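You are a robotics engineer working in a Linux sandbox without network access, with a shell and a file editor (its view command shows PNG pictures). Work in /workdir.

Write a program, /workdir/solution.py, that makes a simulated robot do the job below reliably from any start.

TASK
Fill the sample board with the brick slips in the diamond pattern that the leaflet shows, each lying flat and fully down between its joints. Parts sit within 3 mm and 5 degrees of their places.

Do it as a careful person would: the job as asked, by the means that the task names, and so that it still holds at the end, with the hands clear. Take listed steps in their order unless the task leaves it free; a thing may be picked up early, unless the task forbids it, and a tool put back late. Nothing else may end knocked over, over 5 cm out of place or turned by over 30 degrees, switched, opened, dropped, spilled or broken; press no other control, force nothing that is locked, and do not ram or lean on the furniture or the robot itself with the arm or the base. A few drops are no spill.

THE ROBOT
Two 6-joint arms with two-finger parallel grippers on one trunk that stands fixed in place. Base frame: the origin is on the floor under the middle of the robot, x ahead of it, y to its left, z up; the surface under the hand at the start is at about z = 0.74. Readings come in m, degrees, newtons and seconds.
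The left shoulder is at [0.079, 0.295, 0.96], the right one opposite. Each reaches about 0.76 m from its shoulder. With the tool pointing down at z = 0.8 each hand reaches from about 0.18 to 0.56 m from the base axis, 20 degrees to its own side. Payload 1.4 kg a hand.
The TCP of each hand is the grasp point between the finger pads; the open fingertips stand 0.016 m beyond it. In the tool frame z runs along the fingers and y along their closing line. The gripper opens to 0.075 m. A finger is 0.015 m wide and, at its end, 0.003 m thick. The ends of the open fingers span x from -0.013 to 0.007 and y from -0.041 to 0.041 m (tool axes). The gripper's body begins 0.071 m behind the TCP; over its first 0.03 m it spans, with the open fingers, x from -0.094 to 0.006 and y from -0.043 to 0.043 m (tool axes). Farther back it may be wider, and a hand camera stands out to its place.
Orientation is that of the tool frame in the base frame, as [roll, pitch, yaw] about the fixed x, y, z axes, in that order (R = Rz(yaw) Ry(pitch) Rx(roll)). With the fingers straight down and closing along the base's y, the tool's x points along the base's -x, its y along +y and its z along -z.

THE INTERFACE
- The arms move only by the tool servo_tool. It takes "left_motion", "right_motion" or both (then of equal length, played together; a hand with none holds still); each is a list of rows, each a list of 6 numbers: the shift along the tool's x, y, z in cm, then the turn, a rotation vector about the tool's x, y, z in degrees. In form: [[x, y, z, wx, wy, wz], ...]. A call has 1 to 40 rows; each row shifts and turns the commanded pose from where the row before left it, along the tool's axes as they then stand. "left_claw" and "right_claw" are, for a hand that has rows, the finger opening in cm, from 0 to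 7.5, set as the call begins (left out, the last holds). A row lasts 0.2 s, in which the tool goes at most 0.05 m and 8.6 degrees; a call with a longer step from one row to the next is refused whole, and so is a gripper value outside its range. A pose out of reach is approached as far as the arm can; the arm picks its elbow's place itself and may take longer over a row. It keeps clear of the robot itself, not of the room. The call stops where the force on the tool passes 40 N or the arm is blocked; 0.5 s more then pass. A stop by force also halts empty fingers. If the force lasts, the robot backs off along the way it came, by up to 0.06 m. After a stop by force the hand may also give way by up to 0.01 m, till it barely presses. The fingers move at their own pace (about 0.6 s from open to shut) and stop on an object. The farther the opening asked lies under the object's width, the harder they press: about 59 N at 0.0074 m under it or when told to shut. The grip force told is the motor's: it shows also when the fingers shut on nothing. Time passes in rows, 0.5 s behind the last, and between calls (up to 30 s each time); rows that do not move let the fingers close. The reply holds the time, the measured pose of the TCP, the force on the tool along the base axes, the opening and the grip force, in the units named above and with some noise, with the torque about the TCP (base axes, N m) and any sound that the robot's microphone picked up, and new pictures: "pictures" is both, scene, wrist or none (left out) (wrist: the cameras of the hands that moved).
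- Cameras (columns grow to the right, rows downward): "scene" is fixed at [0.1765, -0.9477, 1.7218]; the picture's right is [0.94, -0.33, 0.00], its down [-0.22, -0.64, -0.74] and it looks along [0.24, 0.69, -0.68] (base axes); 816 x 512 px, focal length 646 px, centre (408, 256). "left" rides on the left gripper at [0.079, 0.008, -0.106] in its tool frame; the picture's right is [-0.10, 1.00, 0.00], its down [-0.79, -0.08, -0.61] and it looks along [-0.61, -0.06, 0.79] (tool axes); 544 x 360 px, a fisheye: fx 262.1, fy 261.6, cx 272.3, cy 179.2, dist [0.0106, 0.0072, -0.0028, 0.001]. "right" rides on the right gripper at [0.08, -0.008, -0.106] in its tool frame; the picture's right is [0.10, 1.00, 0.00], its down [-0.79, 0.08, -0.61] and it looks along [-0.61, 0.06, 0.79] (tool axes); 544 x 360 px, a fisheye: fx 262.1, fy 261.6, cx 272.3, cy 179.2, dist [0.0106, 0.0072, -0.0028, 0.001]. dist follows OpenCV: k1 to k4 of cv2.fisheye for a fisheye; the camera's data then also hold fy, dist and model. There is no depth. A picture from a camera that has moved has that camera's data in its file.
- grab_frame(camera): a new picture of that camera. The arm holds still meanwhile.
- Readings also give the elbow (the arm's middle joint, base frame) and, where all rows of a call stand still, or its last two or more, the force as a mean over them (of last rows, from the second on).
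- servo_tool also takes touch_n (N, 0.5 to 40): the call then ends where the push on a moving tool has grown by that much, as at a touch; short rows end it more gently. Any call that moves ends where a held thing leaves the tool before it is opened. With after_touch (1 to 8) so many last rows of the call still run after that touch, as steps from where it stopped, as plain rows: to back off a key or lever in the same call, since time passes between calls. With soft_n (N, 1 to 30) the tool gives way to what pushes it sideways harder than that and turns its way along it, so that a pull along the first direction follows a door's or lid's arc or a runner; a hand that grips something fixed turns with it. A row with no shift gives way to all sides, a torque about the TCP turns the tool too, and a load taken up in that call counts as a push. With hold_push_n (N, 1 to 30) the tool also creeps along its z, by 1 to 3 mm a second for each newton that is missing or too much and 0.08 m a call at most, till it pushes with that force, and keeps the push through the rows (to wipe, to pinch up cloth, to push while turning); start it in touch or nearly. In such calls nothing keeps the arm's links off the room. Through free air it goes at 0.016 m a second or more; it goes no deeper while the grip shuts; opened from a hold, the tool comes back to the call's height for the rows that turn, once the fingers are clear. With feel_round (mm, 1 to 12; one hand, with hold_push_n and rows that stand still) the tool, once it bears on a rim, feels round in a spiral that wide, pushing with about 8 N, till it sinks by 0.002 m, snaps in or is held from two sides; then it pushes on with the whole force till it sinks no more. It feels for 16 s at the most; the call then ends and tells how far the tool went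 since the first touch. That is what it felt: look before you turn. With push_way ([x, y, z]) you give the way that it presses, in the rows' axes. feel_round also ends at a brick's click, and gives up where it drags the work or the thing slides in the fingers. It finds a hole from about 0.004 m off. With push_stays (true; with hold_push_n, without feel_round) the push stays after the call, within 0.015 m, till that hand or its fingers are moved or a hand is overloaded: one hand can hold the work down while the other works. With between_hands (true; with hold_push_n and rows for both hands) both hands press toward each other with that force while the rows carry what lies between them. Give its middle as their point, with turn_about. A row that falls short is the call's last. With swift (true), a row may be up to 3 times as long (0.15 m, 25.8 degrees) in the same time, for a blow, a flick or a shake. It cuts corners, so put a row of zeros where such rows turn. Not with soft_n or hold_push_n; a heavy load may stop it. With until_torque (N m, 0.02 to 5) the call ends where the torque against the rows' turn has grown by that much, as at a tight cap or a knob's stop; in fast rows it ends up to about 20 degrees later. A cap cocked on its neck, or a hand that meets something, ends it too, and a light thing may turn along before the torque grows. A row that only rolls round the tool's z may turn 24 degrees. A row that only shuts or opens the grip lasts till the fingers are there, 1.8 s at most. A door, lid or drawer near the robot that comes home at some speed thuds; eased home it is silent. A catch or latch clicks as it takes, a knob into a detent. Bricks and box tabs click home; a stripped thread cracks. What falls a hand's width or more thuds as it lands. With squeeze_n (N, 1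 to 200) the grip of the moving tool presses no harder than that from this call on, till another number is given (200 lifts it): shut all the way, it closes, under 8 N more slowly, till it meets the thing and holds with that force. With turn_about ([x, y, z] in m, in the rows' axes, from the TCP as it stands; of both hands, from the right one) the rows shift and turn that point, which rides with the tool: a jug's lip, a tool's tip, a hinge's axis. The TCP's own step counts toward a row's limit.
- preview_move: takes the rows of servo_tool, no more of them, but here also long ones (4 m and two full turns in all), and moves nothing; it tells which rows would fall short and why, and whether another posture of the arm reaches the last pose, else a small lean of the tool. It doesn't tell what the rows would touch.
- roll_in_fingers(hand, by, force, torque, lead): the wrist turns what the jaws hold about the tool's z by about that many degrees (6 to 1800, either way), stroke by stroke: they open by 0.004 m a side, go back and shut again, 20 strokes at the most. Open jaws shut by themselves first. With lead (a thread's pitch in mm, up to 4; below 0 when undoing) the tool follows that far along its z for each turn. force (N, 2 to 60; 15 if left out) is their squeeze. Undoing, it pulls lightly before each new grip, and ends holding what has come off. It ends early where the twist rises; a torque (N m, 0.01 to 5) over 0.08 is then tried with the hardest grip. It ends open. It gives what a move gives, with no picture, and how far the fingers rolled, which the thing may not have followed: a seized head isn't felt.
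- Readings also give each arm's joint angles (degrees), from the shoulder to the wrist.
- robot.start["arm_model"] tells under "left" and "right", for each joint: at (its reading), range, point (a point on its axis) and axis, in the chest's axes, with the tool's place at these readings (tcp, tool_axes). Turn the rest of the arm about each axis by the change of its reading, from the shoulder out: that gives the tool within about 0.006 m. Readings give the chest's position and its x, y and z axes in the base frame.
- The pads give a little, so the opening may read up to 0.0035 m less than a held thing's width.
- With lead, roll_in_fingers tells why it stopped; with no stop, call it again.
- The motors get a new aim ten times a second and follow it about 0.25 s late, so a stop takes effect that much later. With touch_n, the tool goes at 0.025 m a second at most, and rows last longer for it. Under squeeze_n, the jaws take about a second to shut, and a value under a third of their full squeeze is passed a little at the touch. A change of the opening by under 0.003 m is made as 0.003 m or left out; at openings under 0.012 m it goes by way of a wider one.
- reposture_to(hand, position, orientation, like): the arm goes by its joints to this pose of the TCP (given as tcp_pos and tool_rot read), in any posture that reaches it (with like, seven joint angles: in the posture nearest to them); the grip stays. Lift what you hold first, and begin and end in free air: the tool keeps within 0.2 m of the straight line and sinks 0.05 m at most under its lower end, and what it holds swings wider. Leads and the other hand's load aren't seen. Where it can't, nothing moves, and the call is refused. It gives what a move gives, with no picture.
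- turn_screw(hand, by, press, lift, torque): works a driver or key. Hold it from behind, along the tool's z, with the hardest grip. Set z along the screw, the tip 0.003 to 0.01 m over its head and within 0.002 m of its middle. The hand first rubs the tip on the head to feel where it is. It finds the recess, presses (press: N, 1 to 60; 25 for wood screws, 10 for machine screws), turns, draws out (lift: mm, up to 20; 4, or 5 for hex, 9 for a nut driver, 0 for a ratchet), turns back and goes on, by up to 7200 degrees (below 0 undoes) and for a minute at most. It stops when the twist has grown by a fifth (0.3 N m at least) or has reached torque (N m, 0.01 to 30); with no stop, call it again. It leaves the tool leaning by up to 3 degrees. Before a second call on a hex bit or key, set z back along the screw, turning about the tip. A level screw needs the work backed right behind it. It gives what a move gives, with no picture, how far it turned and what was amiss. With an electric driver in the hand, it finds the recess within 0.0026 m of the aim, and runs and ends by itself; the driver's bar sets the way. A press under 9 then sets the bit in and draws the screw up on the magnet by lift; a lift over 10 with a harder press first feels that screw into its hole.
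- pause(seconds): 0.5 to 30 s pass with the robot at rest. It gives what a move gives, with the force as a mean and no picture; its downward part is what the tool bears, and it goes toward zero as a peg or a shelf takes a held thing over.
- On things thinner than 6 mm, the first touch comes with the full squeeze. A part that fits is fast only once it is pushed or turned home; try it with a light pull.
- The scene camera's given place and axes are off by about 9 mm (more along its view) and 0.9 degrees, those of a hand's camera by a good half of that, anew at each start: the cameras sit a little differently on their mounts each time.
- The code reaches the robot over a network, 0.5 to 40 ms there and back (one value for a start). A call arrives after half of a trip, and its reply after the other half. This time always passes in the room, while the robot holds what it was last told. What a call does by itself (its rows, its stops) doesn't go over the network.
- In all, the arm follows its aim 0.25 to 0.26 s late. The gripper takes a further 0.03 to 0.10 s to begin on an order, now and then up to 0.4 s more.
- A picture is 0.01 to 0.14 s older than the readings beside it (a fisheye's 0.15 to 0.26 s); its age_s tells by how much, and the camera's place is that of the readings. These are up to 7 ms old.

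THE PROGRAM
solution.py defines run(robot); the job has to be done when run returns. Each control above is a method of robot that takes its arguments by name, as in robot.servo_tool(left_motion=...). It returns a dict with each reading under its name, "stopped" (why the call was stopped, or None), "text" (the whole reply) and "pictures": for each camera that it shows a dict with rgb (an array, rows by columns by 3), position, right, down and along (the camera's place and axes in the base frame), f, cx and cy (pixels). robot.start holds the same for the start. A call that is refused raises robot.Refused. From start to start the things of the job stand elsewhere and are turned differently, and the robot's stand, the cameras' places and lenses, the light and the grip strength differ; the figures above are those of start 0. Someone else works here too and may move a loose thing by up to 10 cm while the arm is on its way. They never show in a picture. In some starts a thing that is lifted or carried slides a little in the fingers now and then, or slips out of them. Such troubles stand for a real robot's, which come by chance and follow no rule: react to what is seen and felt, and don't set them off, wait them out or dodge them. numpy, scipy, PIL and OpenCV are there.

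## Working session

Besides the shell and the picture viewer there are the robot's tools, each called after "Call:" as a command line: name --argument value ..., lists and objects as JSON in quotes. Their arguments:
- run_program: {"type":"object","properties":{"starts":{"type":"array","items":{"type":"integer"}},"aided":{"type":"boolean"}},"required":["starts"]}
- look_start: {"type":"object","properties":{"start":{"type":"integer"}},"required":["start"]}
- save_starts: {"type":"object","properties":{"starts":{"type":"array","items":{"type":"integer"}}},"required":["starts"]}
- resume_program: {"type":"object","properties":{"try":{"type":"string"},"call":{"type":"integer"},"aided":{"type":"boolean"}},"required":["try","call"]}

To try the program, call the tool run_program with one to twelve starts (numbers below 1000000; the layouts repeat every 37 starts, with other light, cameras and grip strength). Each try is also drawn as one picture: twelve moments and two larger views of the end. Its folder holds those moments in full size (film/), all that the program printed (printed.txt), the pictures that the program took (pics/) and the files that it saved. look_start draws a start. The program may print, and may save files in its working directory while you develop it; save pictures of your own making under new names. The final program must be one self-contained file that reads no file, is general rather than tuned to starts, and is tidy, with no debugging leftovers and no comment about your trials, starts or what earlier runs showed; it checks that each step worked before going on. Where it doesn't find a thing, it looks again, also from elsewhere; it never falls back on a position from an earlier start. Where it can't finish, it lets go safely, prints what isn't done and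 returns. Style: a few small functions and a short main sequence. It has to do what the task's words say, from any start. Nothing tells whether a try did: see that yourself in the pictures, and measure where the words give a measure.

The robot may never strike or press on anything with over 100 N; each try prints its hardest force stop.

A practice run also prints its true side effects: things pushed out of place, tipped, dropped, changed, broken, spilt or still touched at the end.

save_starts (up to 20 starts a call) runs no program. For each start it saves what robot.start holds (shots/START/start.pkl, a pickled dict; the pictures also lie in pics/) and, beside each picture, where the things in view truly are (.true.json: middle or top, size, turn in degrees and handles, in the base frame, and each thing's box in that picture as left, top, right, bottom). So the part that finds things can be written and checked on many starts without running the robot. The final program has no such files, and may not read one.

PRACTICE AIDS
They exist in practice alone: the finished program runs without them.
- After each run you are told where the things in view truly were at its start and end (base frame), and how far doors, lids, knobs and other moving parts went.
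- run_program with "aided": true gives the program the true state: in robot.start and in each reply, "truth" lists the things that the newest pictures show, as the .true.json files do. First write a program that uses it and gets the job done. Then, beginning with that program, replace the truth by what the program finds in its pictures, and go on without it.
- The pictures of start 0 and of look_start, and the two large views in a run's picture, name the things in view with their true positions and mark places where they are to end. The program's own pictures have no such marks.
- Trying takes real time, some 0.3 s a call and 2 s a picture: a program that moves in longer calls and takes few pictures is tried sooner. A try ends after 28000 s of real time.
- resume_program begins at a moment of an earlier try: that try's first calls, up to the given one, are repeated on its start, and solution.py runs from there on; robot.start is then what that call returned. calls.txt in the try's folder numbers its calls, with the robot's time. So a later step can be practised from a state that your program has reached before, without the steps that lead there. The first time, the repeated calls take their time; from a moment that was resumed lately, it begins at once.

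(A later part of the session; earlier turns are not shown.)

```bash
cd /workdir; grep -v "  go\|board\|width\|setting\|held" runs/012_start4/trace.txt | cut -c1-170 | awk '!/scan/ || NR<12' | head -230
```

```text
  6 first True 0.988 256
 12 scan 6 [('grey', -67, -395, -13, 0, 0, 90), ('half', 38, -426, -13, 0, 0, 73), ('red', -144, -412, -12, 0, 0, 86), ('grey', 85, -257, -14, 0, 0, 117), ('red', 170, -2
 14 scan 8 [('red', 175, -251, -14, 0, 0, 91), ('red', -142, -412, -13, 0, 0, 86), ('half', 253, -337, -13, 0, 0, 55), ('grey', -30, -264, -14, 0, 0, 91), ('grey', -141, 
 18 first True 1.000 244
 24 scan 12 [('red', 49, 255, -14, 0, 0, 113), ('half', 50, 405, -13, 0, 0, 97), ('half', 132, 396, -13, 0, 0, 101), ('grey', 146, 265, -14, 0, 0, 80)]
 26 scan 13 [('half', 134, 396, -13, 0, 0, 101), ('half', 52, 404, -12, 0, 0, 98), ('red', -118, 446, -13, 0, 0, 84)]
 26 SEARCH
 28 scan 13 []
 30 scan 14 [('red', 50, 254, -13, 0, 0, 113), ('yellow', -128, 263, -14, 0, 0, 90), ('grey', 149, 263, -13, 0, 0, 79)]
 32 scan 15 [('yellow', -28, 436, -15, 0, 0, 77), ('red', -114, 445, -15, 0, 0, 84), ('half', 55, 402, -13, 0, 0, 97), ('half', 138, 393, -13, 0, 0, 100)]
 34 scan 15 []
 63 CHOSE yellow 0 1.455 ('Carry', False, 'left', array([-29.7, 437.3, -15.6,  -0.1,  -0.1,  77.3]))
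 66 CHOSE yellow 0 1.159 ('Carry', False, 'left', array([-31.6, 440.3, -15.2,  -0. ,   0.1,  77.6]))
 85 off [-1.1 -0.9 11.3 -0.1  0.1  0.1]
 86 DOWN -0.558 0
 89 CHECK yellow 0 0.000 True 1.000 72 [-0.4 -0.4 -2.1  0.2  0.1 -0.1]
 89 CHOSE red 0 0.284 ('Carry', False, 'right', array([-141.9, -410.7,  -14. ,   -0.1,   -0. ,   85.4]))
 92 CHOSE red 0 -0.011 ('Carry', False, 'right', array([-144.7, -411.9,  -13.6,   -0.2,    0.5,   85.3]))
110 off [ 0.1  2.6  8.5  0.2  0.3  0.2]
111 DOWN -2.270 0
114 CHECK red 0 -0.110 True 1.000 76 [ 0.6 -0.3 -1.8  0.3 -0.5 -0.2]
114 CHOSE red 0 -0.101 ('Carry', False, 'left', array([ 50.5, 255.7, -15.3,   0.1,   0.4, 113.3]))
117 CHOSE red 0 -0.401 ('Carry', False, 'left', array([ 50.6, 253.4, -14.3,  -0.3,   0.3, 113. ]))
132 off [-0.2 -0.1 12.2 -0.1  0.   0.1]
133 DOWN -0.103 0
136 CHECK red 0 0.110 True 0.908 76 [-0.  -0.2 -1.9  0.1  1.   0.3]
136 CHOSE grey 1 0.010 ('Carry', False, 'right', array([  86.8, -254.5,  -13.9,   -0. ,   -0. ,  116.5]))
139 CHOSE grey 1 -0.288 ('Carry', False, 'right', array([  85.8, -253.7,  -15.9,   -0.2,    0.4,  116.5]))
156 off [-0.4  0.3 12.9  0.1  0.1 -0.1]
157 DOWN -0.626 0
160 CHECK grey 1 -0.055 True 0.855 76 [-1.1 -0.2 -0.4 -0.3  0.4  0.1]
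160 CHOSE grey 1 -0.118 ('Carry', False, 'left', array([149.2, 265.7, -15.1,  -0. ,   0.1,  79.7]))
163 CHOSE grey 1 -0.415 ('Carry', False, 'left', array([147.6, 262.3, -17.2,   0. ,  -0.1,  79.6]))
181 off [-0.7  0.5 10.8  0.1  0.2 -0. ]
182 DOWN -0.145 0
185 CHECK grey 1 0.055 False 0.973 75 [ 0.4 -0.2  0.5 -4.7 -0.4 -0.4]
187 CHOSE nudge 0.287 [ 0.2 -1.   0. ]
189 CHOSE nudge 0.287 [ 0. -1. -0.]
195 CHECK grey 1 0.055 True 0.949 78 [-0.4  0.   1.  -1.5 -0.1 -0. ]
195 CHOSE half 1 -0.069 ('Carry', False, 'right', array([  34.3, -425.1,  -12. ,    0.3,    0.5,   71.7]))
198 CHOSE half 1 -0.378 ('Carry', False, 'right', array([  39.2, -427.1,  -15. ,   -0.2,    0.4,   72.9]))
214 off [ 0.6 -0.4 14.1  0.1 -0.2  0.1]
215 DOWN -0.648 0
218 CHECK half 1 -0.137 True 1.000 48 [ 0.5 -0.4 -0.9  0.1 -0.1 -0.1]
218 CHOSE half 1 -0.266 ('Carry', False, 'left', array([133. , 398.9, -14.7,  -0. ,   0.3, 100.9]))
221 CHOSE half 1 -0.573 ('Carry', False, 'left', array([136.4, 391.9, -15. ,  -0.2,   0.1, 100.9]))
237 off [-0.  -0.1 13.2 -0.1  0.1 -0.1]
238 DOWN -0.193 0
241 CHECK half 1 0.138 True 1.000 48 [ 0.4 -1.2 -0.8  0.3 -0.7 -0.3]
241 CHOSE grey 2 0.062 ('Carry', False, 'right', array([ -31.2, -262.7,  -13.8,   -0.6,   -0.8,   91.6]))
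244 CHOSE grey 2 -0.236 ('Carry', False, 'right', array([ -31.8, -262.2,  -15.3,   -0.2,    0.2,   91.5]))
260 off [-0.2  0.7 12.8  0.3  0.1 -0.1]
261 DOWN -0.376 0
264 CHECK grey 2 -0.110 True 0.908 76 [-0.3 -0.   0.4  0.2  1.5  0.3]
264 CHOSE grey 2 0.092 ('Carry', False, 'left', array([-46.1, 265.4, -15.2,  -0.3,  -0.6,  96.8]))
267 CHOSE grey 2 -0.211 ('Carry', False, 'left', array([-44.5, 265.2, -15.3,   0.1,  -0.1,  97.1]))
285 off [-0.1 -0.2 13.2  0.  -0.  -0. ]
286 DOWN -0.730 0
289 CHECK grey 2 0.110 True 0.829 76 [-0.4 -0.2 -0.7 -0.1 -1.2  0.1]
289 CHOSE grey 3 0.133 ('Carry', False, 'right', array([ -66.6, -395.7,  -14.6,   -0.8,   -0.4,   89.8]))
292 CHOSE grey 3 -0.167 ('Carry', False, 'right', array([ -66.3, -394.9,  -14.6,   -0.3,    0.3,   90. ]))
310 off [-0.9  0.6 13.2 -0.1 -0.1  0. ]
311 DOWN -0.497 0
314 CHECK grey 3 -0.055 True 0.921 76 [-0.6 -0.2  1.2  0.2  1.7 -0.2]
314 CHOSE grey 3 0.287 ('Carry', False, 'right', array([-143.4, -254.7,  -16.5,   -1. ,   -0.2,   84.4]))
316 CHOSE grey 3 -0.013 ('Carry', False, 'right', array([-143.3, -256.6,  -15.2,   -0.2,    0.3,   84.3]))
332 off [-0.1 -0.1 13.2 -0.1 -0.   0. ]
333 DOWN -0.825 0
336 CHECK grey 3 0.055 True 0.974 77 [-0.5 -0.1  1.   0.3  1.5  0.4]
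336 CHOSE half 3 0.628 ('Carry', False, 'left', array([ 53.4, 401.1, -15.3,  -0.1,   0.3,  96.9]))
339 CHOSE half 3 0.327 ('Carry', False, 'left', array([ 53.8, 401.5, -15.8,  -0.1,   0.2,  97.3]))
357 off [ 0.3  1.  11.4  0.  -0.  -0.1]
358 DOWN 6.227 0
367 off [ 0.5  0.2 11.7  0.2 -0.2  0.1]
368 DOWN 5.317 1
379 off [-0.6  0.3 13.5 -0.1  0.1 -0. ]
380 DOWN 6.961 2
383 CHECK half 3 -0.137 False 0.673 49 [ 3.1  0.6 -0.4 -0.4  2.6 -0.5]
385 CHOSE half 3 -3.173 ('Carry', False, 'right', array([ -63.6, -134.3,   12.5,   10.4,   -1.4,   87.3]))
388 CHOSE half 3 -1.996 ('Carry', False, 'right', array([ -60.2, -134.8,    4.4,   14.6,   11.9,  -90.8]))
403 off [ 0.  -0.2 12.1  0.   0.1  0.1]
404 DOWN 0.473 0
407 CHECK half 3 -0.137 True 1.000 48 [-0.1 -0.2 -1.1  0.1 -0.3  0.3]
407 CHOSE half 3 7.858 ('Slide', False, 'right', array([ 251. , -337. ,  -13.1,   -0.1,    0. ,   54.3]))
409 CHOSE half 3 7.866 ('Slide', False, 'right', array([ 255.2, -336.3,  -12.2,   -0.4,   -0.7,   54.4]))
419 CHOSE half 3 1.850 ('Carry', False, 'right', array([ 240.7, -350.3,  -13.4,   -0.1,   -0.2,   50.5]))
421 CHOSE half 3 1.799 ('Carry', False, 'right', array([ 237.9, -350.3,  -12.7,    0.4,    0.1, -129.5]))
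439 off [-1.   0.4 14.5  0.   0.2  0. ]
440 DOWN 7.443 0
451 off [-1.7  0.6 14.1  0.2  0.4  0.1]
452 DOWN 7.474 1
463 off [-2.2  0.7 14.4  0.3  0.5  0.2]
464 DOWN 7.923 2
467 CHECK half 3 0.138 True 1.000 48 [ 0.3  0.6 -1.5 -0.6  0.1 -0.3]
467 CHOSE yellow 4 0.257 ('Carry', False, 'left', array([-128.3,  263.3,  -15. ,   -0. ,    0.5,   90.3]))
470 CHOSE yellow 4 -0.042 ('Carry', False, 'left', array([-128.8,  262.7,  -15.1,   -0.1,    0.1,   89.6]))
486 off [ 0.1  0.2 12.6 -0.1 -0.1  0.4]
487 DOWN 0.317 0
490 CHECK yellow 4 0.000 True 0.987 76 [-0.2 -0.  -0.6 -0.2  0.1  0. ]
490 CHOSE red 4 0.420 ('Carry', False, 'left', array([-118.3,  448.9,  -14.4,    0.3,    0.3,   84.4]))
492 CHOSE red 4 0.120 ('Carry', False, 'left', array([-118.1,  446.1,  -14.7,    0. ,    0.1,   84.4]))
509 off [ 0.1 -0.5 12.5 -0.  -0.   0. ]
510 DOWN 5.054 0
521 off [-0.1  0.8 12.3  0.2  0.1 -0.1]
522 DOWN 0.878 1
525 CHECK red 4 -0.110 True 1.000 76 [-0.2  0.1 -0.5  0.1  0.3 -0.1]
525 CHOSE red 4 0.832 ('Carry', False, 'right', array([ 175.8, -247.1,  -14. ,   -0.2,   -0.1,   91.5]))
528 CHOSE red 4 0.535 ('Carry', False, 'right', array([ 174.1, -248. ,  -13.2,   -0.6,    0.3,   91.7]))
545 off [-0.2  0.5 13.5 -0.   0.   0.1]
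546 DOWN 5.276 0
555 off [ 0.3 -0.5 13.  -0.1 -0.  -0.1]
556 DOWN 5.285 1
565 off [-0.2  0.6 12.8  0.  -0.  -0. ]
566 DOWN 0.380 2
569 CHECK red 4 0.110 True 1.000 76 [ 0.3  0.3 -0.9 -0.  -0.2 -0.1]
569 INSPECT
571 CHECK grey 1 -0.055 True 0.987 76 [-0.6 -0.3  0.2 -1.2  0.6 -0.2]
571 CHECK half 1 -0.137 True 0.940 50 [ 0.1 -0.2 -0.2 -0.2 -0.1  0. ]
571 CHECK grey 2 -0.110 True 0.974 76 [ 1.  -0.6  1.9 -2.9 -0.3  0.3]
571 CHECK grey 3 -0.055 True 0.985 68 [ 0.2 -0.1 -1.1  0.7  0.  -0. ]
571 CHECK half 3 -0.137 True 0.946 37 [-0.1  0.1 -0.8 -0.5 -0.   0.3]
571 CHECK red 4 -0.110 True 1.000 72 [-0.   0.4 -0.3  0.4 -0.4 -0. ]
573 CHECK red 0 -0.110 True 1.000 65 [ 0.2 -0.  -0.1 -0.1  0.  -0.2]
575 CHECK yellow 0 0.000 False 0.984 64 [-0.2 -0.1  0.   0.2  0.1 -0. ]
575 CHECK grey 1 0.055 True 0.949 78 [-0.7 -0.4  0.9 -2.3  0.6 -0.5]
575 CHECK half 1 0.138 True 0.980 50 [ 0.8  0.2 -0.2  0.5 -0.1  0.2]
578 CHECK grey 3 0.055 True 0.985 65 [ 0.1 -0.4 -1.7 -0.2 -0.2  0. ]
578 CHECK red 4 0.110 False 0.967 61 [-0.3  0.6 -0.6 -0.4 -0.  -0.2]
580 CHECK grey 2 0.110 True 0.895 76 [ 0.1  0.1 -1.9 -1.9  0.3  0.4]
580 CHECK half 3 0.138 True 0.957 47 [ 0.3  1.  -1.4 -0.   0.3 -0.5]
582 CHECK red 4 0.110 True 0.974 78 [-0.   0.9 -1.1 -0.2  0.5  0. ]
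582 DOUBTED yellow 0 0.000
584 DOUBTED red 0 0.110
586 DOUBTED yellow 4 0.000
588 CHOSE nudge 0.797 [-0.1  0.2 -0. ]
590 CHOSE nudge 0.797 [-0.4  0.3  0. ]
597 CHECK yellow 0 0.000 True 1.000 78 [-0.2 -0.3 -0.3 -0.1  0.4 -0.2]
597 CHOSE nudge 0.287 [-0.1  0.   0. ]
599 CHOSE nudge 0.287 [-0.3 -0.1  0. ]
605 CHECK red 0 0.110 True 1.000 76 [ 0.1 -0.3 -0.6  0.1  0.3 -0. ]
605 CHOSE nudge 0.000 [-0.4 -0.3 -0. ]
607 CHOSE nudge 0.000 [-0.1 -0.1 -0. ]
613 CHECK yellow 4 0.000 True 1.000 78 [-0.   0.  -0.1  0.4  0.4 -0.2]
613 INSPECT
615 CHECK grey 1 0.055 True 0.987 76 [-0.6 -0.8 -0.4 -1.  -0.2 -0. ]
615 CHECK grey 3 0.055 True 0.971 68 [ 0.2 -0.4 -1.6 -0.8 -0.4  0. ]
615 CHECK red 4 0.110 False 0.982 57 [-0.3  0.5 -0.3 -0.9 -0.2 -0.2]
617 CHECK half 1 0.138 True 0.974 38 [-0.1 -0.2  0.2  1.5  2.2  0.5]
617 CHECK grey 2 0.110 True 0.920 75 [-0.   0.1 -1.9 -2.4  0.3  0.3]
617 CHECK half 3 0.138 True 0.960 50 [ 0.   0.4 -0.8 -0.2  0.4 -0.6]
619 CHECK grey 1 -0.055 False 0.908 76 [-0.7  0.9  3.4 -1.8  0.8 -0.2]
619 CHECK red 4 0.110 True 0.987 78 [ 0.   0.8 -1.3 -0.4  0.5 -0. ]
622 CHECK grey 1 -0.055 True 0.987 76 [-0.8 -0.6 -0.1 -1.5  0.6 -0.1]
622 CHECK half 1 -0.137 True 0.940 50 [-0.  -0.3 -0.3 -0.2 -0.2 -0. ]
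622 CHECK grey 2 -0.110 False 0.961 76 [ 0.7 -0.7  0.  -1.6  3.8 -0.5]
622 CHECK grey 3 -0.055 False 1.000 58 [ 0.1 -0.2 -0.9  0.4 -0.1 -0. ]
622 CHECK half 3 -0.137 True 0.929 42 [-0.1  0.2 -0.3  0.2 -0.1  0.4]
622 CHECK red 4 -0.110 True 1.000 76 [-0.1  0.3 -0.7  0.5 -0.3 -0. ]
624 CHECK red 0 -0.110 True 1.000 63 [ 0.1 -0.1 -0.4 -0.4  0.1 -0.2]
624 CHECK grey 2 -0.110 True 0.921 76 [ 0.7 -0.2  0.  -2.4  0.7  0.1]
624 CHECK grey 3 -0.055 True 0.947 76 [ 0.1  1.4 -0.4  1.6  0.9  0.4]
626 CHECK yellow 0 0.000 False 0.984 64 [-0.2  0.   0.1  0.3  0.1  0. ]
626 DOUBTED yellow 0 0.000
629 DOUBTED red 0 0.110
631 DOUBTED yellow 4 0.000
633 CHOSE nudge 0.797 [-0.   0.2  0. ]
635 CHOSE nudge 0.797 [-0.   0.3  0. ]
641 CHECK yellow 0 0.000 True 0.987 77 [-0.2 -0.3 -0.3  0.1  0.5 -0.2]
641 CHOSE nudge 0.287 [ 0.   0.1  0. ]
643 CHOSE nudge 0.287 [-0.2 -0.2  0. ]
650 CHECK red 0 0.110 True 0.987 76 [-0.1 -0.3 -0.5  0.2  0.4 -0. ]
650 CHOSE nudge 0.000 [-0.3 -0.   0. ]
652 CHOSE nudge 0.000 [ 0.2 -0.  -0. ]
658 CHECK yellow 4 0.000 True 1.000 78 [-0.1  0.   0.1  0.1  0.3 -0.1]
658 INSPECT
660 CHECK grey 1 0.055 True 0.987 76 [-0.6 -0.8 -0.7 -0.8 -0.2 -0.1]
660 CHECK grey 3 0.055 True 0.972 71 [ 0.1 -0.2 -1.2  0.2 -0.1  0. ]
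660 CHECK red 4 0.110 False 1.000 58 [-0.3  0.6 -0.4 -0.2 -0.1 -0.2]
662 CHECK half 1 0.138 True 0.974 39 [ 0.4 -0.3 -0.9  0.1  1.1  0.1]
662 CHECK grey 2 0.110 True 0.933 75 [ 0.2  0.3 -2.3 -2.3  0.3  0.3]
662 CHECK half 3 0.138 True 0.960 50 [-0.   0.4 -0.7 -0.3  0.5 -0.5]
664 CHECK grey 1 -0.055 True 0.885 78 [-0.8  0.5  2.6 -1.7  1.3 -0.3]
664 CHECK red 4 0.110 True 0.987 78 [ 0.1  0.8 -1.4 -0.4  0.6 -0. ]
667 CHECK half 1 -0.137 True 0.980 50 [ 0.  -0.4 -0.3 -0.3 -0.2 -0.1]
667 CHECK grey 2 -0.110 False 0.934 76 [ 0.9 -1.   1.9 -4.5 -0.5  0.3]
667 CHECK grey 3 -0.055 False 0.983 60 [ 0.2 -0.2 -0.8  0.3 -0.2  0.1]
667 CHECK half 3 -0.137 True 0.955 44 [ 0.   0.2 -0.3  0.  -0.1  0.4]
667 CHECK red 4 -0.110 True 1.000 76 [-0.1  0.3 -0.4  0.4 -0.2  0.1]
669 CHECK red 0 -0.110 True 1.000 63 [ 0.2 -0.  -0.2 -0.1  0.1 -0.2]
669 CHECK grey 2 -0.110 True 0.961 77 [ 0.5 -0.2  0.  -2.2  0.4 -0. ]
669 CHECK grey 3 -0.055 True 0.957 70 [ 0.   1.   0.1  1.   0.7  0.3]
671 CHECK yellow 0 0.000 False 1.000 62 [ 0.1 -0.1  0.1  0.1  0.1  0. ]
671 DOUBTED yellow 0 0.000
674 DOUBTED red 0 0.110
676 DOUBTED yellow 4 0.000
679 cpu 178.856
```

View /workdir/runs/012_start4/film.png

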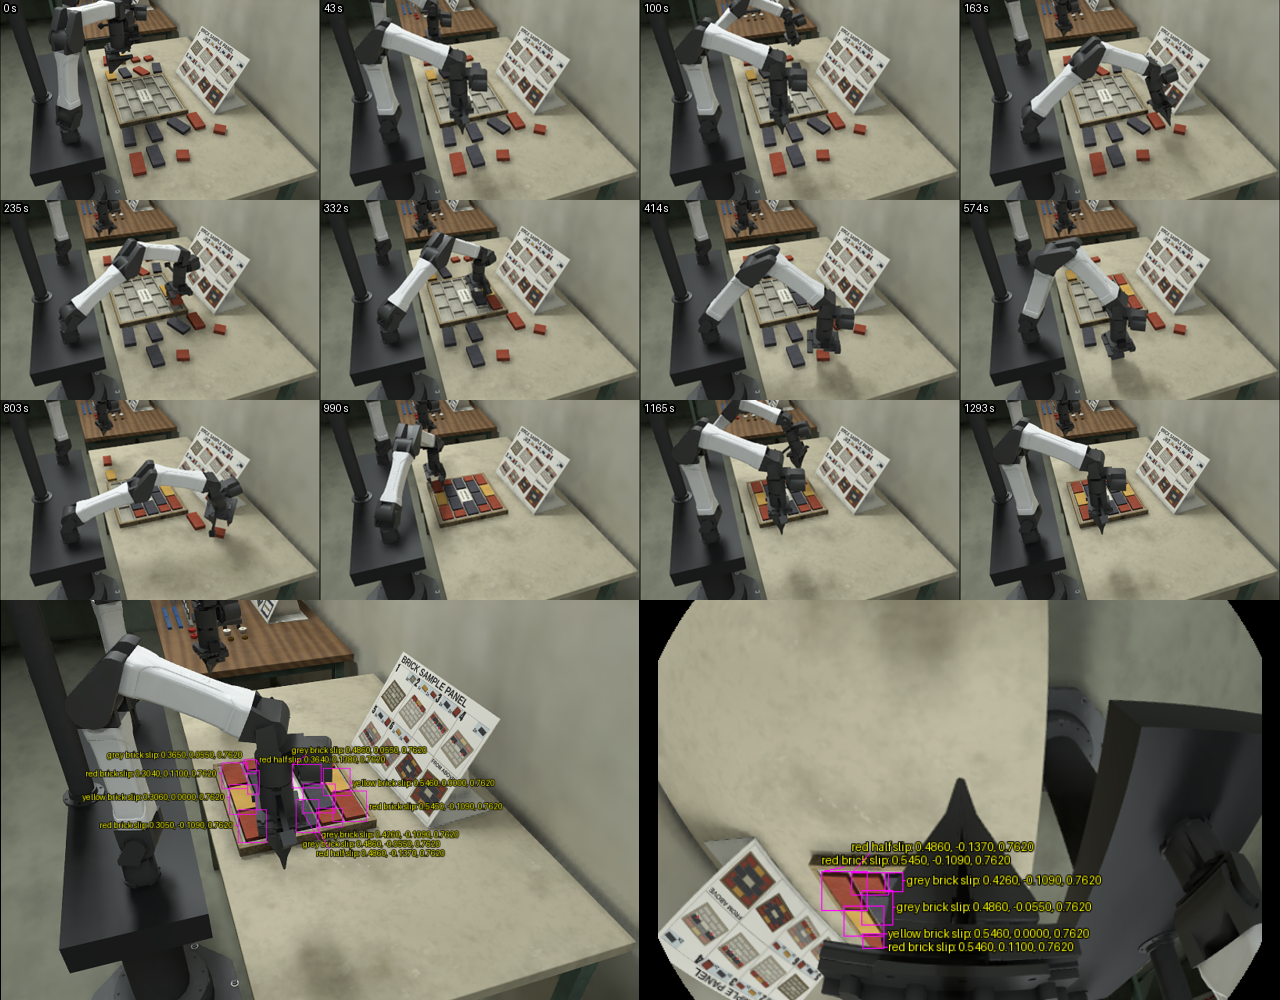

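```bash
cd /workdir && awk '$1>=339 && $1<=386' runs/012_start4/trace.txt | cut -c1-170; awk '$1>=421 && $1<=467' runs/012_start4/trace.txt | cut -c1-170; awk '$1>=528 && $1<=569' runs/012_start4/trace.txt | cut -c1-170
```

```text
339 board 0.830 141 [-0.2  1.3  2.7 -0.6 -0.1  0. ]
339 scan 5 [('half', 54, 402, -16, 0, 0, 97)]
339 CHOSE half 3 0.327 ('Carry', False, 'left', array([ 53.8, 401.5, -15.8,  -0.1,   0.2,  97.3]))
340   go [ 1.  -0.4  0.7  0.1  0.  -0.2] [0.0, 0.7, 0.7]
341   go [-0.3 -1.1 -0.2 -0.3 -0.3  0. ] [0.7, -0.7, 1.6]
342   go [-0.3 -0.8  0.2 -0.1  0.   0.2] [-1.5, -0.4, 1.0]
343   go [ 1.   0.3  1.5  0.2 -0.1 -0.1] [-1.0, -0.2, 0.3]
344 width 0.049 56.500
345   go [-1.2  0.4 -3.4  0.1  0.6 -0. ] [0.2, 0.3, -2.6]
346 held True 0.867 45 [-2.4 -0.5 -3.9  0.1  1.9 -0.1]
346 board 0.798 129 [-0.8  1.8  0.6 -0.4  0.1  0.1]
346 setting [ 0.  0.  0.  0.  0. -0.] [  -0.1    0.5   19.6 -176.6   -0.1   34.5]
348 held False 0.867 45 [ 0.  -0.2  0.   0.  -0.1 -0.1]
348 board 0.794 204 [-1.9 -1.5  0.2 -0.4  0.4  0.1]
349   go [ 2.2 -0.4  1.5 -0.1 -0.1  0.1] [1.0, -2.6, -0.7]
350   go [-0.2  0.7 -1.3 -0.1 -0.   0.1] [0.8, -0.1, -0.4]
351   go [ 0.3 -0.1  1.8 -0.2 -0.1  0.2] [-1.1, 1.5, -0.6]
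352 held False 0.889 45 [-0.4 -0.1 -0.3  0.   0.1  0. ]
352 board 0.759 216 [-0.8 -0.8 -0.4 -0.3  0.1 -0.1]
353   go [-0.2  0.7 -2.2  0.2  0.2  0.1] [0.4, 0.9, -0.7]
354   go [ 0.5 -1.4  0.5 -0.2 -0.2  0.1] [2.7, -2.2, -1.0]
355   go [-1.5  2.2 -0.5  0.2  0.  -0.1] [-1.9, 2.1, -1.5]
356   go [ 1.9 -2.1  1.9 -0.2  0.   0. ] [-2.9, 4.0, -1.3]
357   go [-1.   0.3 -1.6  0.   0.  -0.1] [3.0, -3.1, -1.3]
357 off [ 0.3  1.  11.4  0.  -0.  -0.1]
358   go [ 0.6 -0.6  9.9 -0.4 -0.2  0. ] [-0.2, -0.2, 3.7]
358 DOWN 6.227 0
359   go [-0.2  0.9  0.2 -0.1 -0.2  0. ] [-0.3, 0.2, -1.3]
360 held False 0.891 46 [ 0.1 -0.   0.1  0.  -0.  -0. ]
360 board 0.739 207 [ 1.3  0.5  0.7 -0.1 -0.1  0.1]
361   go [ 1.2 -1.3  3.2 -0.4 -0.3  0. ] [-2.0, 1.6, -0.5]
362   go [-1.   0.7 -2.7  0.4  0.4  0. ] [0.0, -0.7, -0.1]
363   go [-0.9  1.   0.   0.4  0.3 -0. ] [-0.7, 0.8, -1.8]
364 held False 0.867 45 [-0.2  0.  -0.1  0.   0.1  0. ]
364 board 0.784 213 [ 0.3  0.5 -0.3 -0.2  0.  -0. ]
365   go [ 1.  -2.1  2.5 -0.5 -0.3  0.1] [0.6, -1.1, -1.9]
366   go [-0.1 -0.1 -3.1 -0.2 -0.1 -0.1] [-0.5, 1.0, -0.2]
367   go [-0.1  0.4 -1.2  0.2  0.2  0.1] [2.7, -3.0, -0.3]
367 off [ 0.5  0.2 11.7  0.2 -0.2  0.1]
368   go [ 0.2 -1.1  9.2 -0.1 -0.1 -0.2] [0.2, -0.6, 4.0]
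368 DOWN 5.317 1
369   go [ 0.1  0.7  1.   0.1  0.  -0.1] [0.7, -0.7, -2.3]
370 held False 0.867 45 [ 0.1 -0.   0.1  0.  -0.   0. ]
370 board 0.741 205 [ 0.5  0.2 -0.4 -0.1  0.   0.1]
371   go [ 0.5 -1.1  2.2 -0.4 -0.2  0.1] [-1.2, 0.3, -0.2]
372   go [-0.8  0.7 -0.1  0.2  0.1 -0.3] [0.3, 0.3, 0.4]
373   go [-0.4  1.2 -1.9  0.4  0.2  0. ] [-1.6, 2.6, -0.3]
374 held False 0.867 45 [-0.1  0.  -0.  -0.  -0.   0. ]
374 board 0.786 215 [-0.3  1.2 -2.1  0.1  0.2  0. ]
375   go [ 0.2 -1.5  1.3 -0.2  0.   0. ] [-0.6, 0.7, -0.8]
376   go [-0.8  1.8 -5.1  0.2  0.1 -0. ] [-1.5, 1.7, -0.8]
377   go [-0.4  0.2  2.3  0.1  0.  -0.1] [-0.1, 0.8, -1.9]
378   go [ 1.3 -0.8  0.6 -0.4 -0.3  0.2] [0.0, -0.4, -0.6]
379   go [-0.4 -0.6  0.5 -0.1 -0.1 -0. ] [-1.0, 2.0, 0.0]
379 off [-0.6  0.3 13.5 -0.1  0.1 -0. ]
380   go [ 1.5 -0.8 10.8 -0.3 -0.   0. ] [-1.1, 1.4, 4.0]
380 DOWN 6.961 2
382   go [ 1.5 -1.2  3.3 -0.5 -0.2 -0.1] [0.6, -0.9, -0.7]
383 board 0.777 206 [ 0.8 -1.5  1.9 -0.2 -0.2 -0.1]
383 CHECK half 3 -0.137 False 0.673 49 [ 3.1  0.6 -0.4 -0.4  2.6 -0.5]
385 board 0.850 254 [-0.1  1.8 -0.1  0.   0.3  0.4]
385 scan 5 [('red', 174, -250, -14, 0, 0, 91), ('half', -64, -134, 12, 10, -1, 87)]
385 CHOSE half 3 -3.173 ('Carry', False, 'right', array([ -63.6, -134.3,   12.5,   10.4,   -1.4,   87.3]))
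421 board 0.785 298 [ 5.7 -3.4 -1.9 -0.  -0.8 -0.1]
421 scan 4 [('half', 238, -350, -13, 0, 0, -129)]
421 CHOSE half 3 1.799 ('Carry', False, 'right', array([ 237.9, -350.3,  -12.7,    0.4,    0.1, -129.5]))
422   go [ 0.1  1.6 -2.   0.1 -0.1 -0. ] [1.9, -0.8, 0.3]
423   go [-1.6 -0.5 -1.8  0.1  0.3 -0.2] [-3.3, 1.3, 0.4]
424   go [-1.5  0.9  0.6  0.   0.3  0.3] [-6.5, 0.6, 0.2]
425   go [ 2.3 -0.5  5.  -0.1 -0.4 -0.2] [-1.3, 0.1, 1.0]
426 width 0.050 56.800
427   go [ 0.9 -0.8  0.8  0.1  0.1 -0.2] [-0.8, -0.2, -1.5]
428 held False 0.348 46 [ 3.7 -0.  -3.9 -0.2  0.1 -0. ]
428 board 0.771 279 [-0.5 -2.1  0.5 -0.1 -0.1  0. ]
428 setting [ 0.  0.  0.  0. -0.  0.] [ 0.8  0.  15.8 -0.   0.   0. ]
430 held False 0.422 45 [ 3.3  0.1 -4.5 -0.3  0.6 -0.1]
430 board 0.688 237 [-2.9  0.3 -1.1  0.4  0.3 -0.2]
431   go [ 1.2  0.3  2.1  0.1 -0.1  0. ] [0.0, 0.3, -0.2]
432   go [-0.7 -0.4 -0.1  0.1 -0.  -0. ] [1.0, 0.5, 0.4]
433   go [ 0.5 -0.2 -0.9 -0.2  0.1 -0.1] [-1.0, -2.4, -0.4]
434 held False 0.442 43 [ 2.2  0.  -3.8  0.3 -1.3  0.1]
434 board 0.685 219 [-1.5 -0.6 -0.5  0.2  0.2  0.1]
435   go [ 0.3  1.6  0.8 -0.  -0.3  0.1] [1.6, 1.7, -1.9]
436   go [ 1.7  0.6  0.9  0.2 -0.3 -0.1] [1.0, 0.3, -0.1]
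437   go [ 0.3  1.6 -0.2  0.4 -0.3  0.1] [0.2, 0.6, -0.1]
438   go [ 1.6  1.   0.1  0.4 -0.3 -0. ] [-0.5, 0.6, -0.4]
439   go [ 0.4  1.   1.5  0.2 -0.   0. ] [0.1, -1.0, -0.4]
439 off [-1.   0.4 14.5  0.   0.2  0. ]
440   go [ 0.5  2.7 11.1  0.4 -0.3  0.1] [-0.2, -0.6, 4.2]
440 DOWN 7.443 0
441   go [-4.3 -6.3 -4.9 -1.1  1.  -0.2] [-0.3, 0.3, -1.2]
442 held False 0.400 45 [ 3.6 -0.  -4.4 -0.3  0.7 -0.1]
442 board 0.745 231 [ 1.1 -1.5  0.1  0.2 -0.  -0.3]
443   go [-0.5  0.7  1.8 -0.1  0.2  0. ] [-1.8, -1.0, -0.4]
444   go [-0.4  0.7 -0.6 -0.2  0.2  0. ] [-1.5, -0.4, -0.5]
445   go [ 0.6  0.7  0.8  0.1 -0.1 -0.1] [-0.5, 0.3, 0.3]
446 held False 0.383 47 [ 4.2  0.1 -4.4 -0.2  0.8 -0. ]
446 board 0.688 218 [ 0.  -0.3 -0.8  0.1  0.   0. ]
447   go [ 0.5  0.3  2.1  0.1 -0.2  0.1] [0.2, -0.4, 0.7]
448   go [ 0.9  1.5  1.5  0.5 -0.2  0.2] [0.3, 0.7, 1.0]
449   go [ 0.6  1.6  1.3  0.5 -0.2  0.1] [0.4, 0.8, 0.1]
450   go [ 0.8  1.5  1.2  0.5 -0.2  0.2] [0.5, 1.0, 0.7]
451   go [ 0.6  1.6  1.1  0.4 -0.2  0.1] [-1.8, -1.8, 0.3]
451 off [-1.7  0.6 14.1  0.2  0.4  0.1]
452   go [ 0.3  2.9 11.1  0.8  0.  -0.3] [-0.9, -1.9, 2.8]
452 DOWN 7.474 1
453   go [-3.  -5.1 -7.4 -1.2  1.2 -0.2] [0.5, -0.1, -1.5]
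454 held False 0.512 43 [ 3.   0.2 -4.1 -0.1 -0.8  0.1]
454 board 0.732 224 [ 0.5 -0.3  0.7  0.1 -0.  -0.1]
455   go [-1.1 -1.8  0.4 -0.4  0.3  0. ] [0.7, 2.7, -1.4]
456   go [ 0.4  0.2  2.4 -0.1 -0.5 -0.3] [-0.7, -1.7, 0.0]
457   go [ 0.4 -1.3 -0.8 -0.2 -0.1 -0.1] [-3.7, -3.7, 1.1]
458 held False 0.442 43 [ 3.1  0.1 -3.3  0.2 -2.   0.2]
458 board 0.706 221 [-1.2  0.8 -1.3  0.   0.1  0.2]
459   go [ 1.   0.6  3.2  0.1 -0.3 -0.1] [-2.1, -3.0, 1.8]
460   go [ 0.7  3.2 -0.4  0.7 -0.4  0.1] [1.3, 0.2, 0.3]
461   go [ 1.5  2.   0.9  0.5 -0.3 -0. ] [0.4, 0.6, 0.2]
462   go [ 1.4  1.8  0.9  0.5 -0.2  0. ] [1.9, 1.8, -0.8]
463   go [ 0.7  2.1  1.3  0.5 -0.3  0.2] [2.1, 2.5, -1.6]
463 off [-2.2  0.7 14.4  0.3  0.5  0.2]
464   go [ 1.   2.2 11.5  0.7 -0.2  0.1] [-1.3, 0.4, 3.7]
464 DOWN 7.923 2
466   go [-2.5 -6.2 -5.4 -1.7  1.   0. ] [0.1, 0.2, -0.8]
467 board 0.733 258 [ 1.1  0.1  0.7  0.1 -0.1 -0.1]
467 CHECK half 3 0.138 True 1.000 48 [ 0.3  0.6 -1.5 -0.6  0.1 -0.3]
467 CHOSE yellow 4 0.257 ('Carry', False, 'left', array([-128.3,  263.3,  -15. ,   -0. ,    0.5,   90.3]))
528 board 0.000 0 [ 0. -0.  0.  0.  0.  0.]
528 scan 1 [('red', 174, -248, -13, -1, 0, 92)]
528 CHOSE red 4 0.535 ('Carry', False, 'right', array([ 174.1, -248. ,  -13.2,   -0.6,    0.3,   91.7]))
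529   go [-1.6 -0.6 -0.4 -0.   0.3 -0.4] [4.1, -0.1, -0.2]
530   go [-1.  -1.2 -1.1  0.1  0.2 -0.2] [1.5, -0.1, 0.1]
531   go [ 0.7  0.2  0.6 -0.1 -0.1 -0.1] [-1.4, -0.1, 0.6]
532   go [ 1.1  0.5  2.  -0.1 -0.4 -0. ] [0.2, 0.6, 1.2]
533 width 0.050 56.800
534   go [-3.  -1.1 -8.3 -0.1  1.2  0.1] [7.2, 0.7, -2.8]
535 held False 0.521 73 [-0.2  0.2 -2.4  0.2 -1.2 -0.8]
535 board 0.000 0 [ 0. -0.  0.  0.  0.  0.]
535 setting [ 0.  0.  0.  0.  0.  0.] [ 0.6  0.  14.1 -0.   0.   0. ]
538 held True 0.583 72 [-2.3 -0.3 -4.2  0.2 -0.6 -1.3]
538 board 0.817 186 [ 0.2  0.6 -0.8 -0.1 -0.5  0.3]
539   go [ 0.5  0.3  1.8  0.2  0.1 -0.1] [-0.7, 0.5, -0.6]
540   go [ 0.5  0.2  1.7  0.1 -0.  -0.1] [0.4, 0.4, -0.7]
541   go [-0.1 -0.6 -1.5 -0.  -0.  -0.1] [0.5, 0.0, -1.4]
542 held False 0.486 72 [-0.2 -0.  -2.6  0.2 -0.5 -1. ]
542 board 0.883 171 [ 0.2  0.4 -0.6  0.2 -0.2  0. ]
543   go [-0.8 -2.2 -2.1 -0.6  0.4 -0.2] [-1.6, -2.9, -0.2]
544   go [ 1.2  1.1  0.4  0.1 -0.3  0.2] [1.1, 1.8, -1.7]
545   go [ 0.5  0.2  0.5  0.   0.   0.1] [1.2, 2.2, -2.7]
545 off [-0.2  0.5 13.5 -0.   0.   0.1]
546   go [-0.4  0.4  9.2  0.1 -0.   0.1] [0.0, 0.2, 4.0]
546 DOWN 5.276 0
547   go [-0.3 -1.5 -2.1  0.  -0.1 -0.2] [0.4, -0.6, -3.0]
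548 held False 0.597 72 [-0.9 -0.1 -3.4  0.4 -0.5 -1.1]
548 board 0.895 181 [ 0.5  0.   0.1  0.3 -0.1 -0.1]
549   go [ 1.   1.2  3.9  0.3 -0.1 -0. ] [-1.5, -1.9, -1.8]
550   go [-0.5  0.8 -0.6  0.1 -0.   0.1] [0.9, 0.0, -2.4]
551   go [-0.  -1.2  0.1 -0.2  0.1 -0.1] [-0.8, -0.3, -1.4]
552 held False 0.528 72 [-0.4  0.1 -2.8  0.3 -0.7 -0.9]
552 board 0.879 174 [ 0.4 -0.6 -1.1  0.1 -0.  -0. ]
553   go [-0.9 -0.7 -0.9 -0.3  0.2 -0. ] [-0.5, -1.7, -1.5]
554   go [ 0.5  1.1  0.5  0.2 -0.2 -0. ] [0.8, 0.9, -1.5]
555   go [-0.5 -0.2 -0.  -0.   0.1 -0.1] [0.5, 0.8, -2.3]
555 off [ 0.3 -0.5 13.  -0.1 -0.  -0.1]
556   go [-1.   0.8  9.2 -0.  -0.2  0.3] [-0.4, -0.9, 4.8]
556 DOWN 5.285 1
557   go [ 0.1 -0.1 -3.6 -0.   0.   0.1] [1.3, 1.2, -3.3]
558 held False 0.653 72 [-1.1 -0.1 -3.4  0.4  0.1 -1. ]
558 board 0.893 178 [ 0.3  0.6  0.7  0.3 -0.1  0. ]
559   go [-0.5 -0.7  0.4 -0.3  0.1 -0.1] [-0.9, 0.8, -3.7]
560   go [ 1.   1.2  1.6  0.4 -0.3  0.1] [-0.9, -1.4, -2.0]
561   go [-0.2  0.2  1.3  0.1  0.1 -0.1] [-1.3, -0.6, -0.8]
562 held False 0.667 72 [-0.3 -0.  -0.2  0.3 -0.1 -0.3]
562 board 0.898 176 [-0.7 -0.5 -1.8  0.1  0.1 -0.1]
563   go [-0.  -0.4  0.  -0.1 -0.1 -0. ] [-0.4, -0.9, -1.7]
564   go [ 0.5  0.7  1.  -0.  -0.  -0. ] [0.3, -0.5, -0.6]
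565   go [ 0.6  0.2 -0.2 -0.  -0.  -0. ] [0.2, 2.2, -2.8]
565 off [-0.2  0.6 12.8  0.  -0.  -0. ]
566   go [-2.1  1.3  4.   0.4  0.1  0.3] [0.2, 0.5, 2.4]
566 DOWN 0.380 2
568   go [ 1.4  2.   2.9  0.6 -0.2  0.2] [-0.1, -0.2, -0.6]
569 board 0.883 214 [-0.6 -0.2  2.  -0.3 -0.1  0.1]
569 CHECK red 4 0.110 True 1.000 76 [ 0.3  0.3 -0.9 -0.  -0.2 -0.1]
569 INSPECT
```

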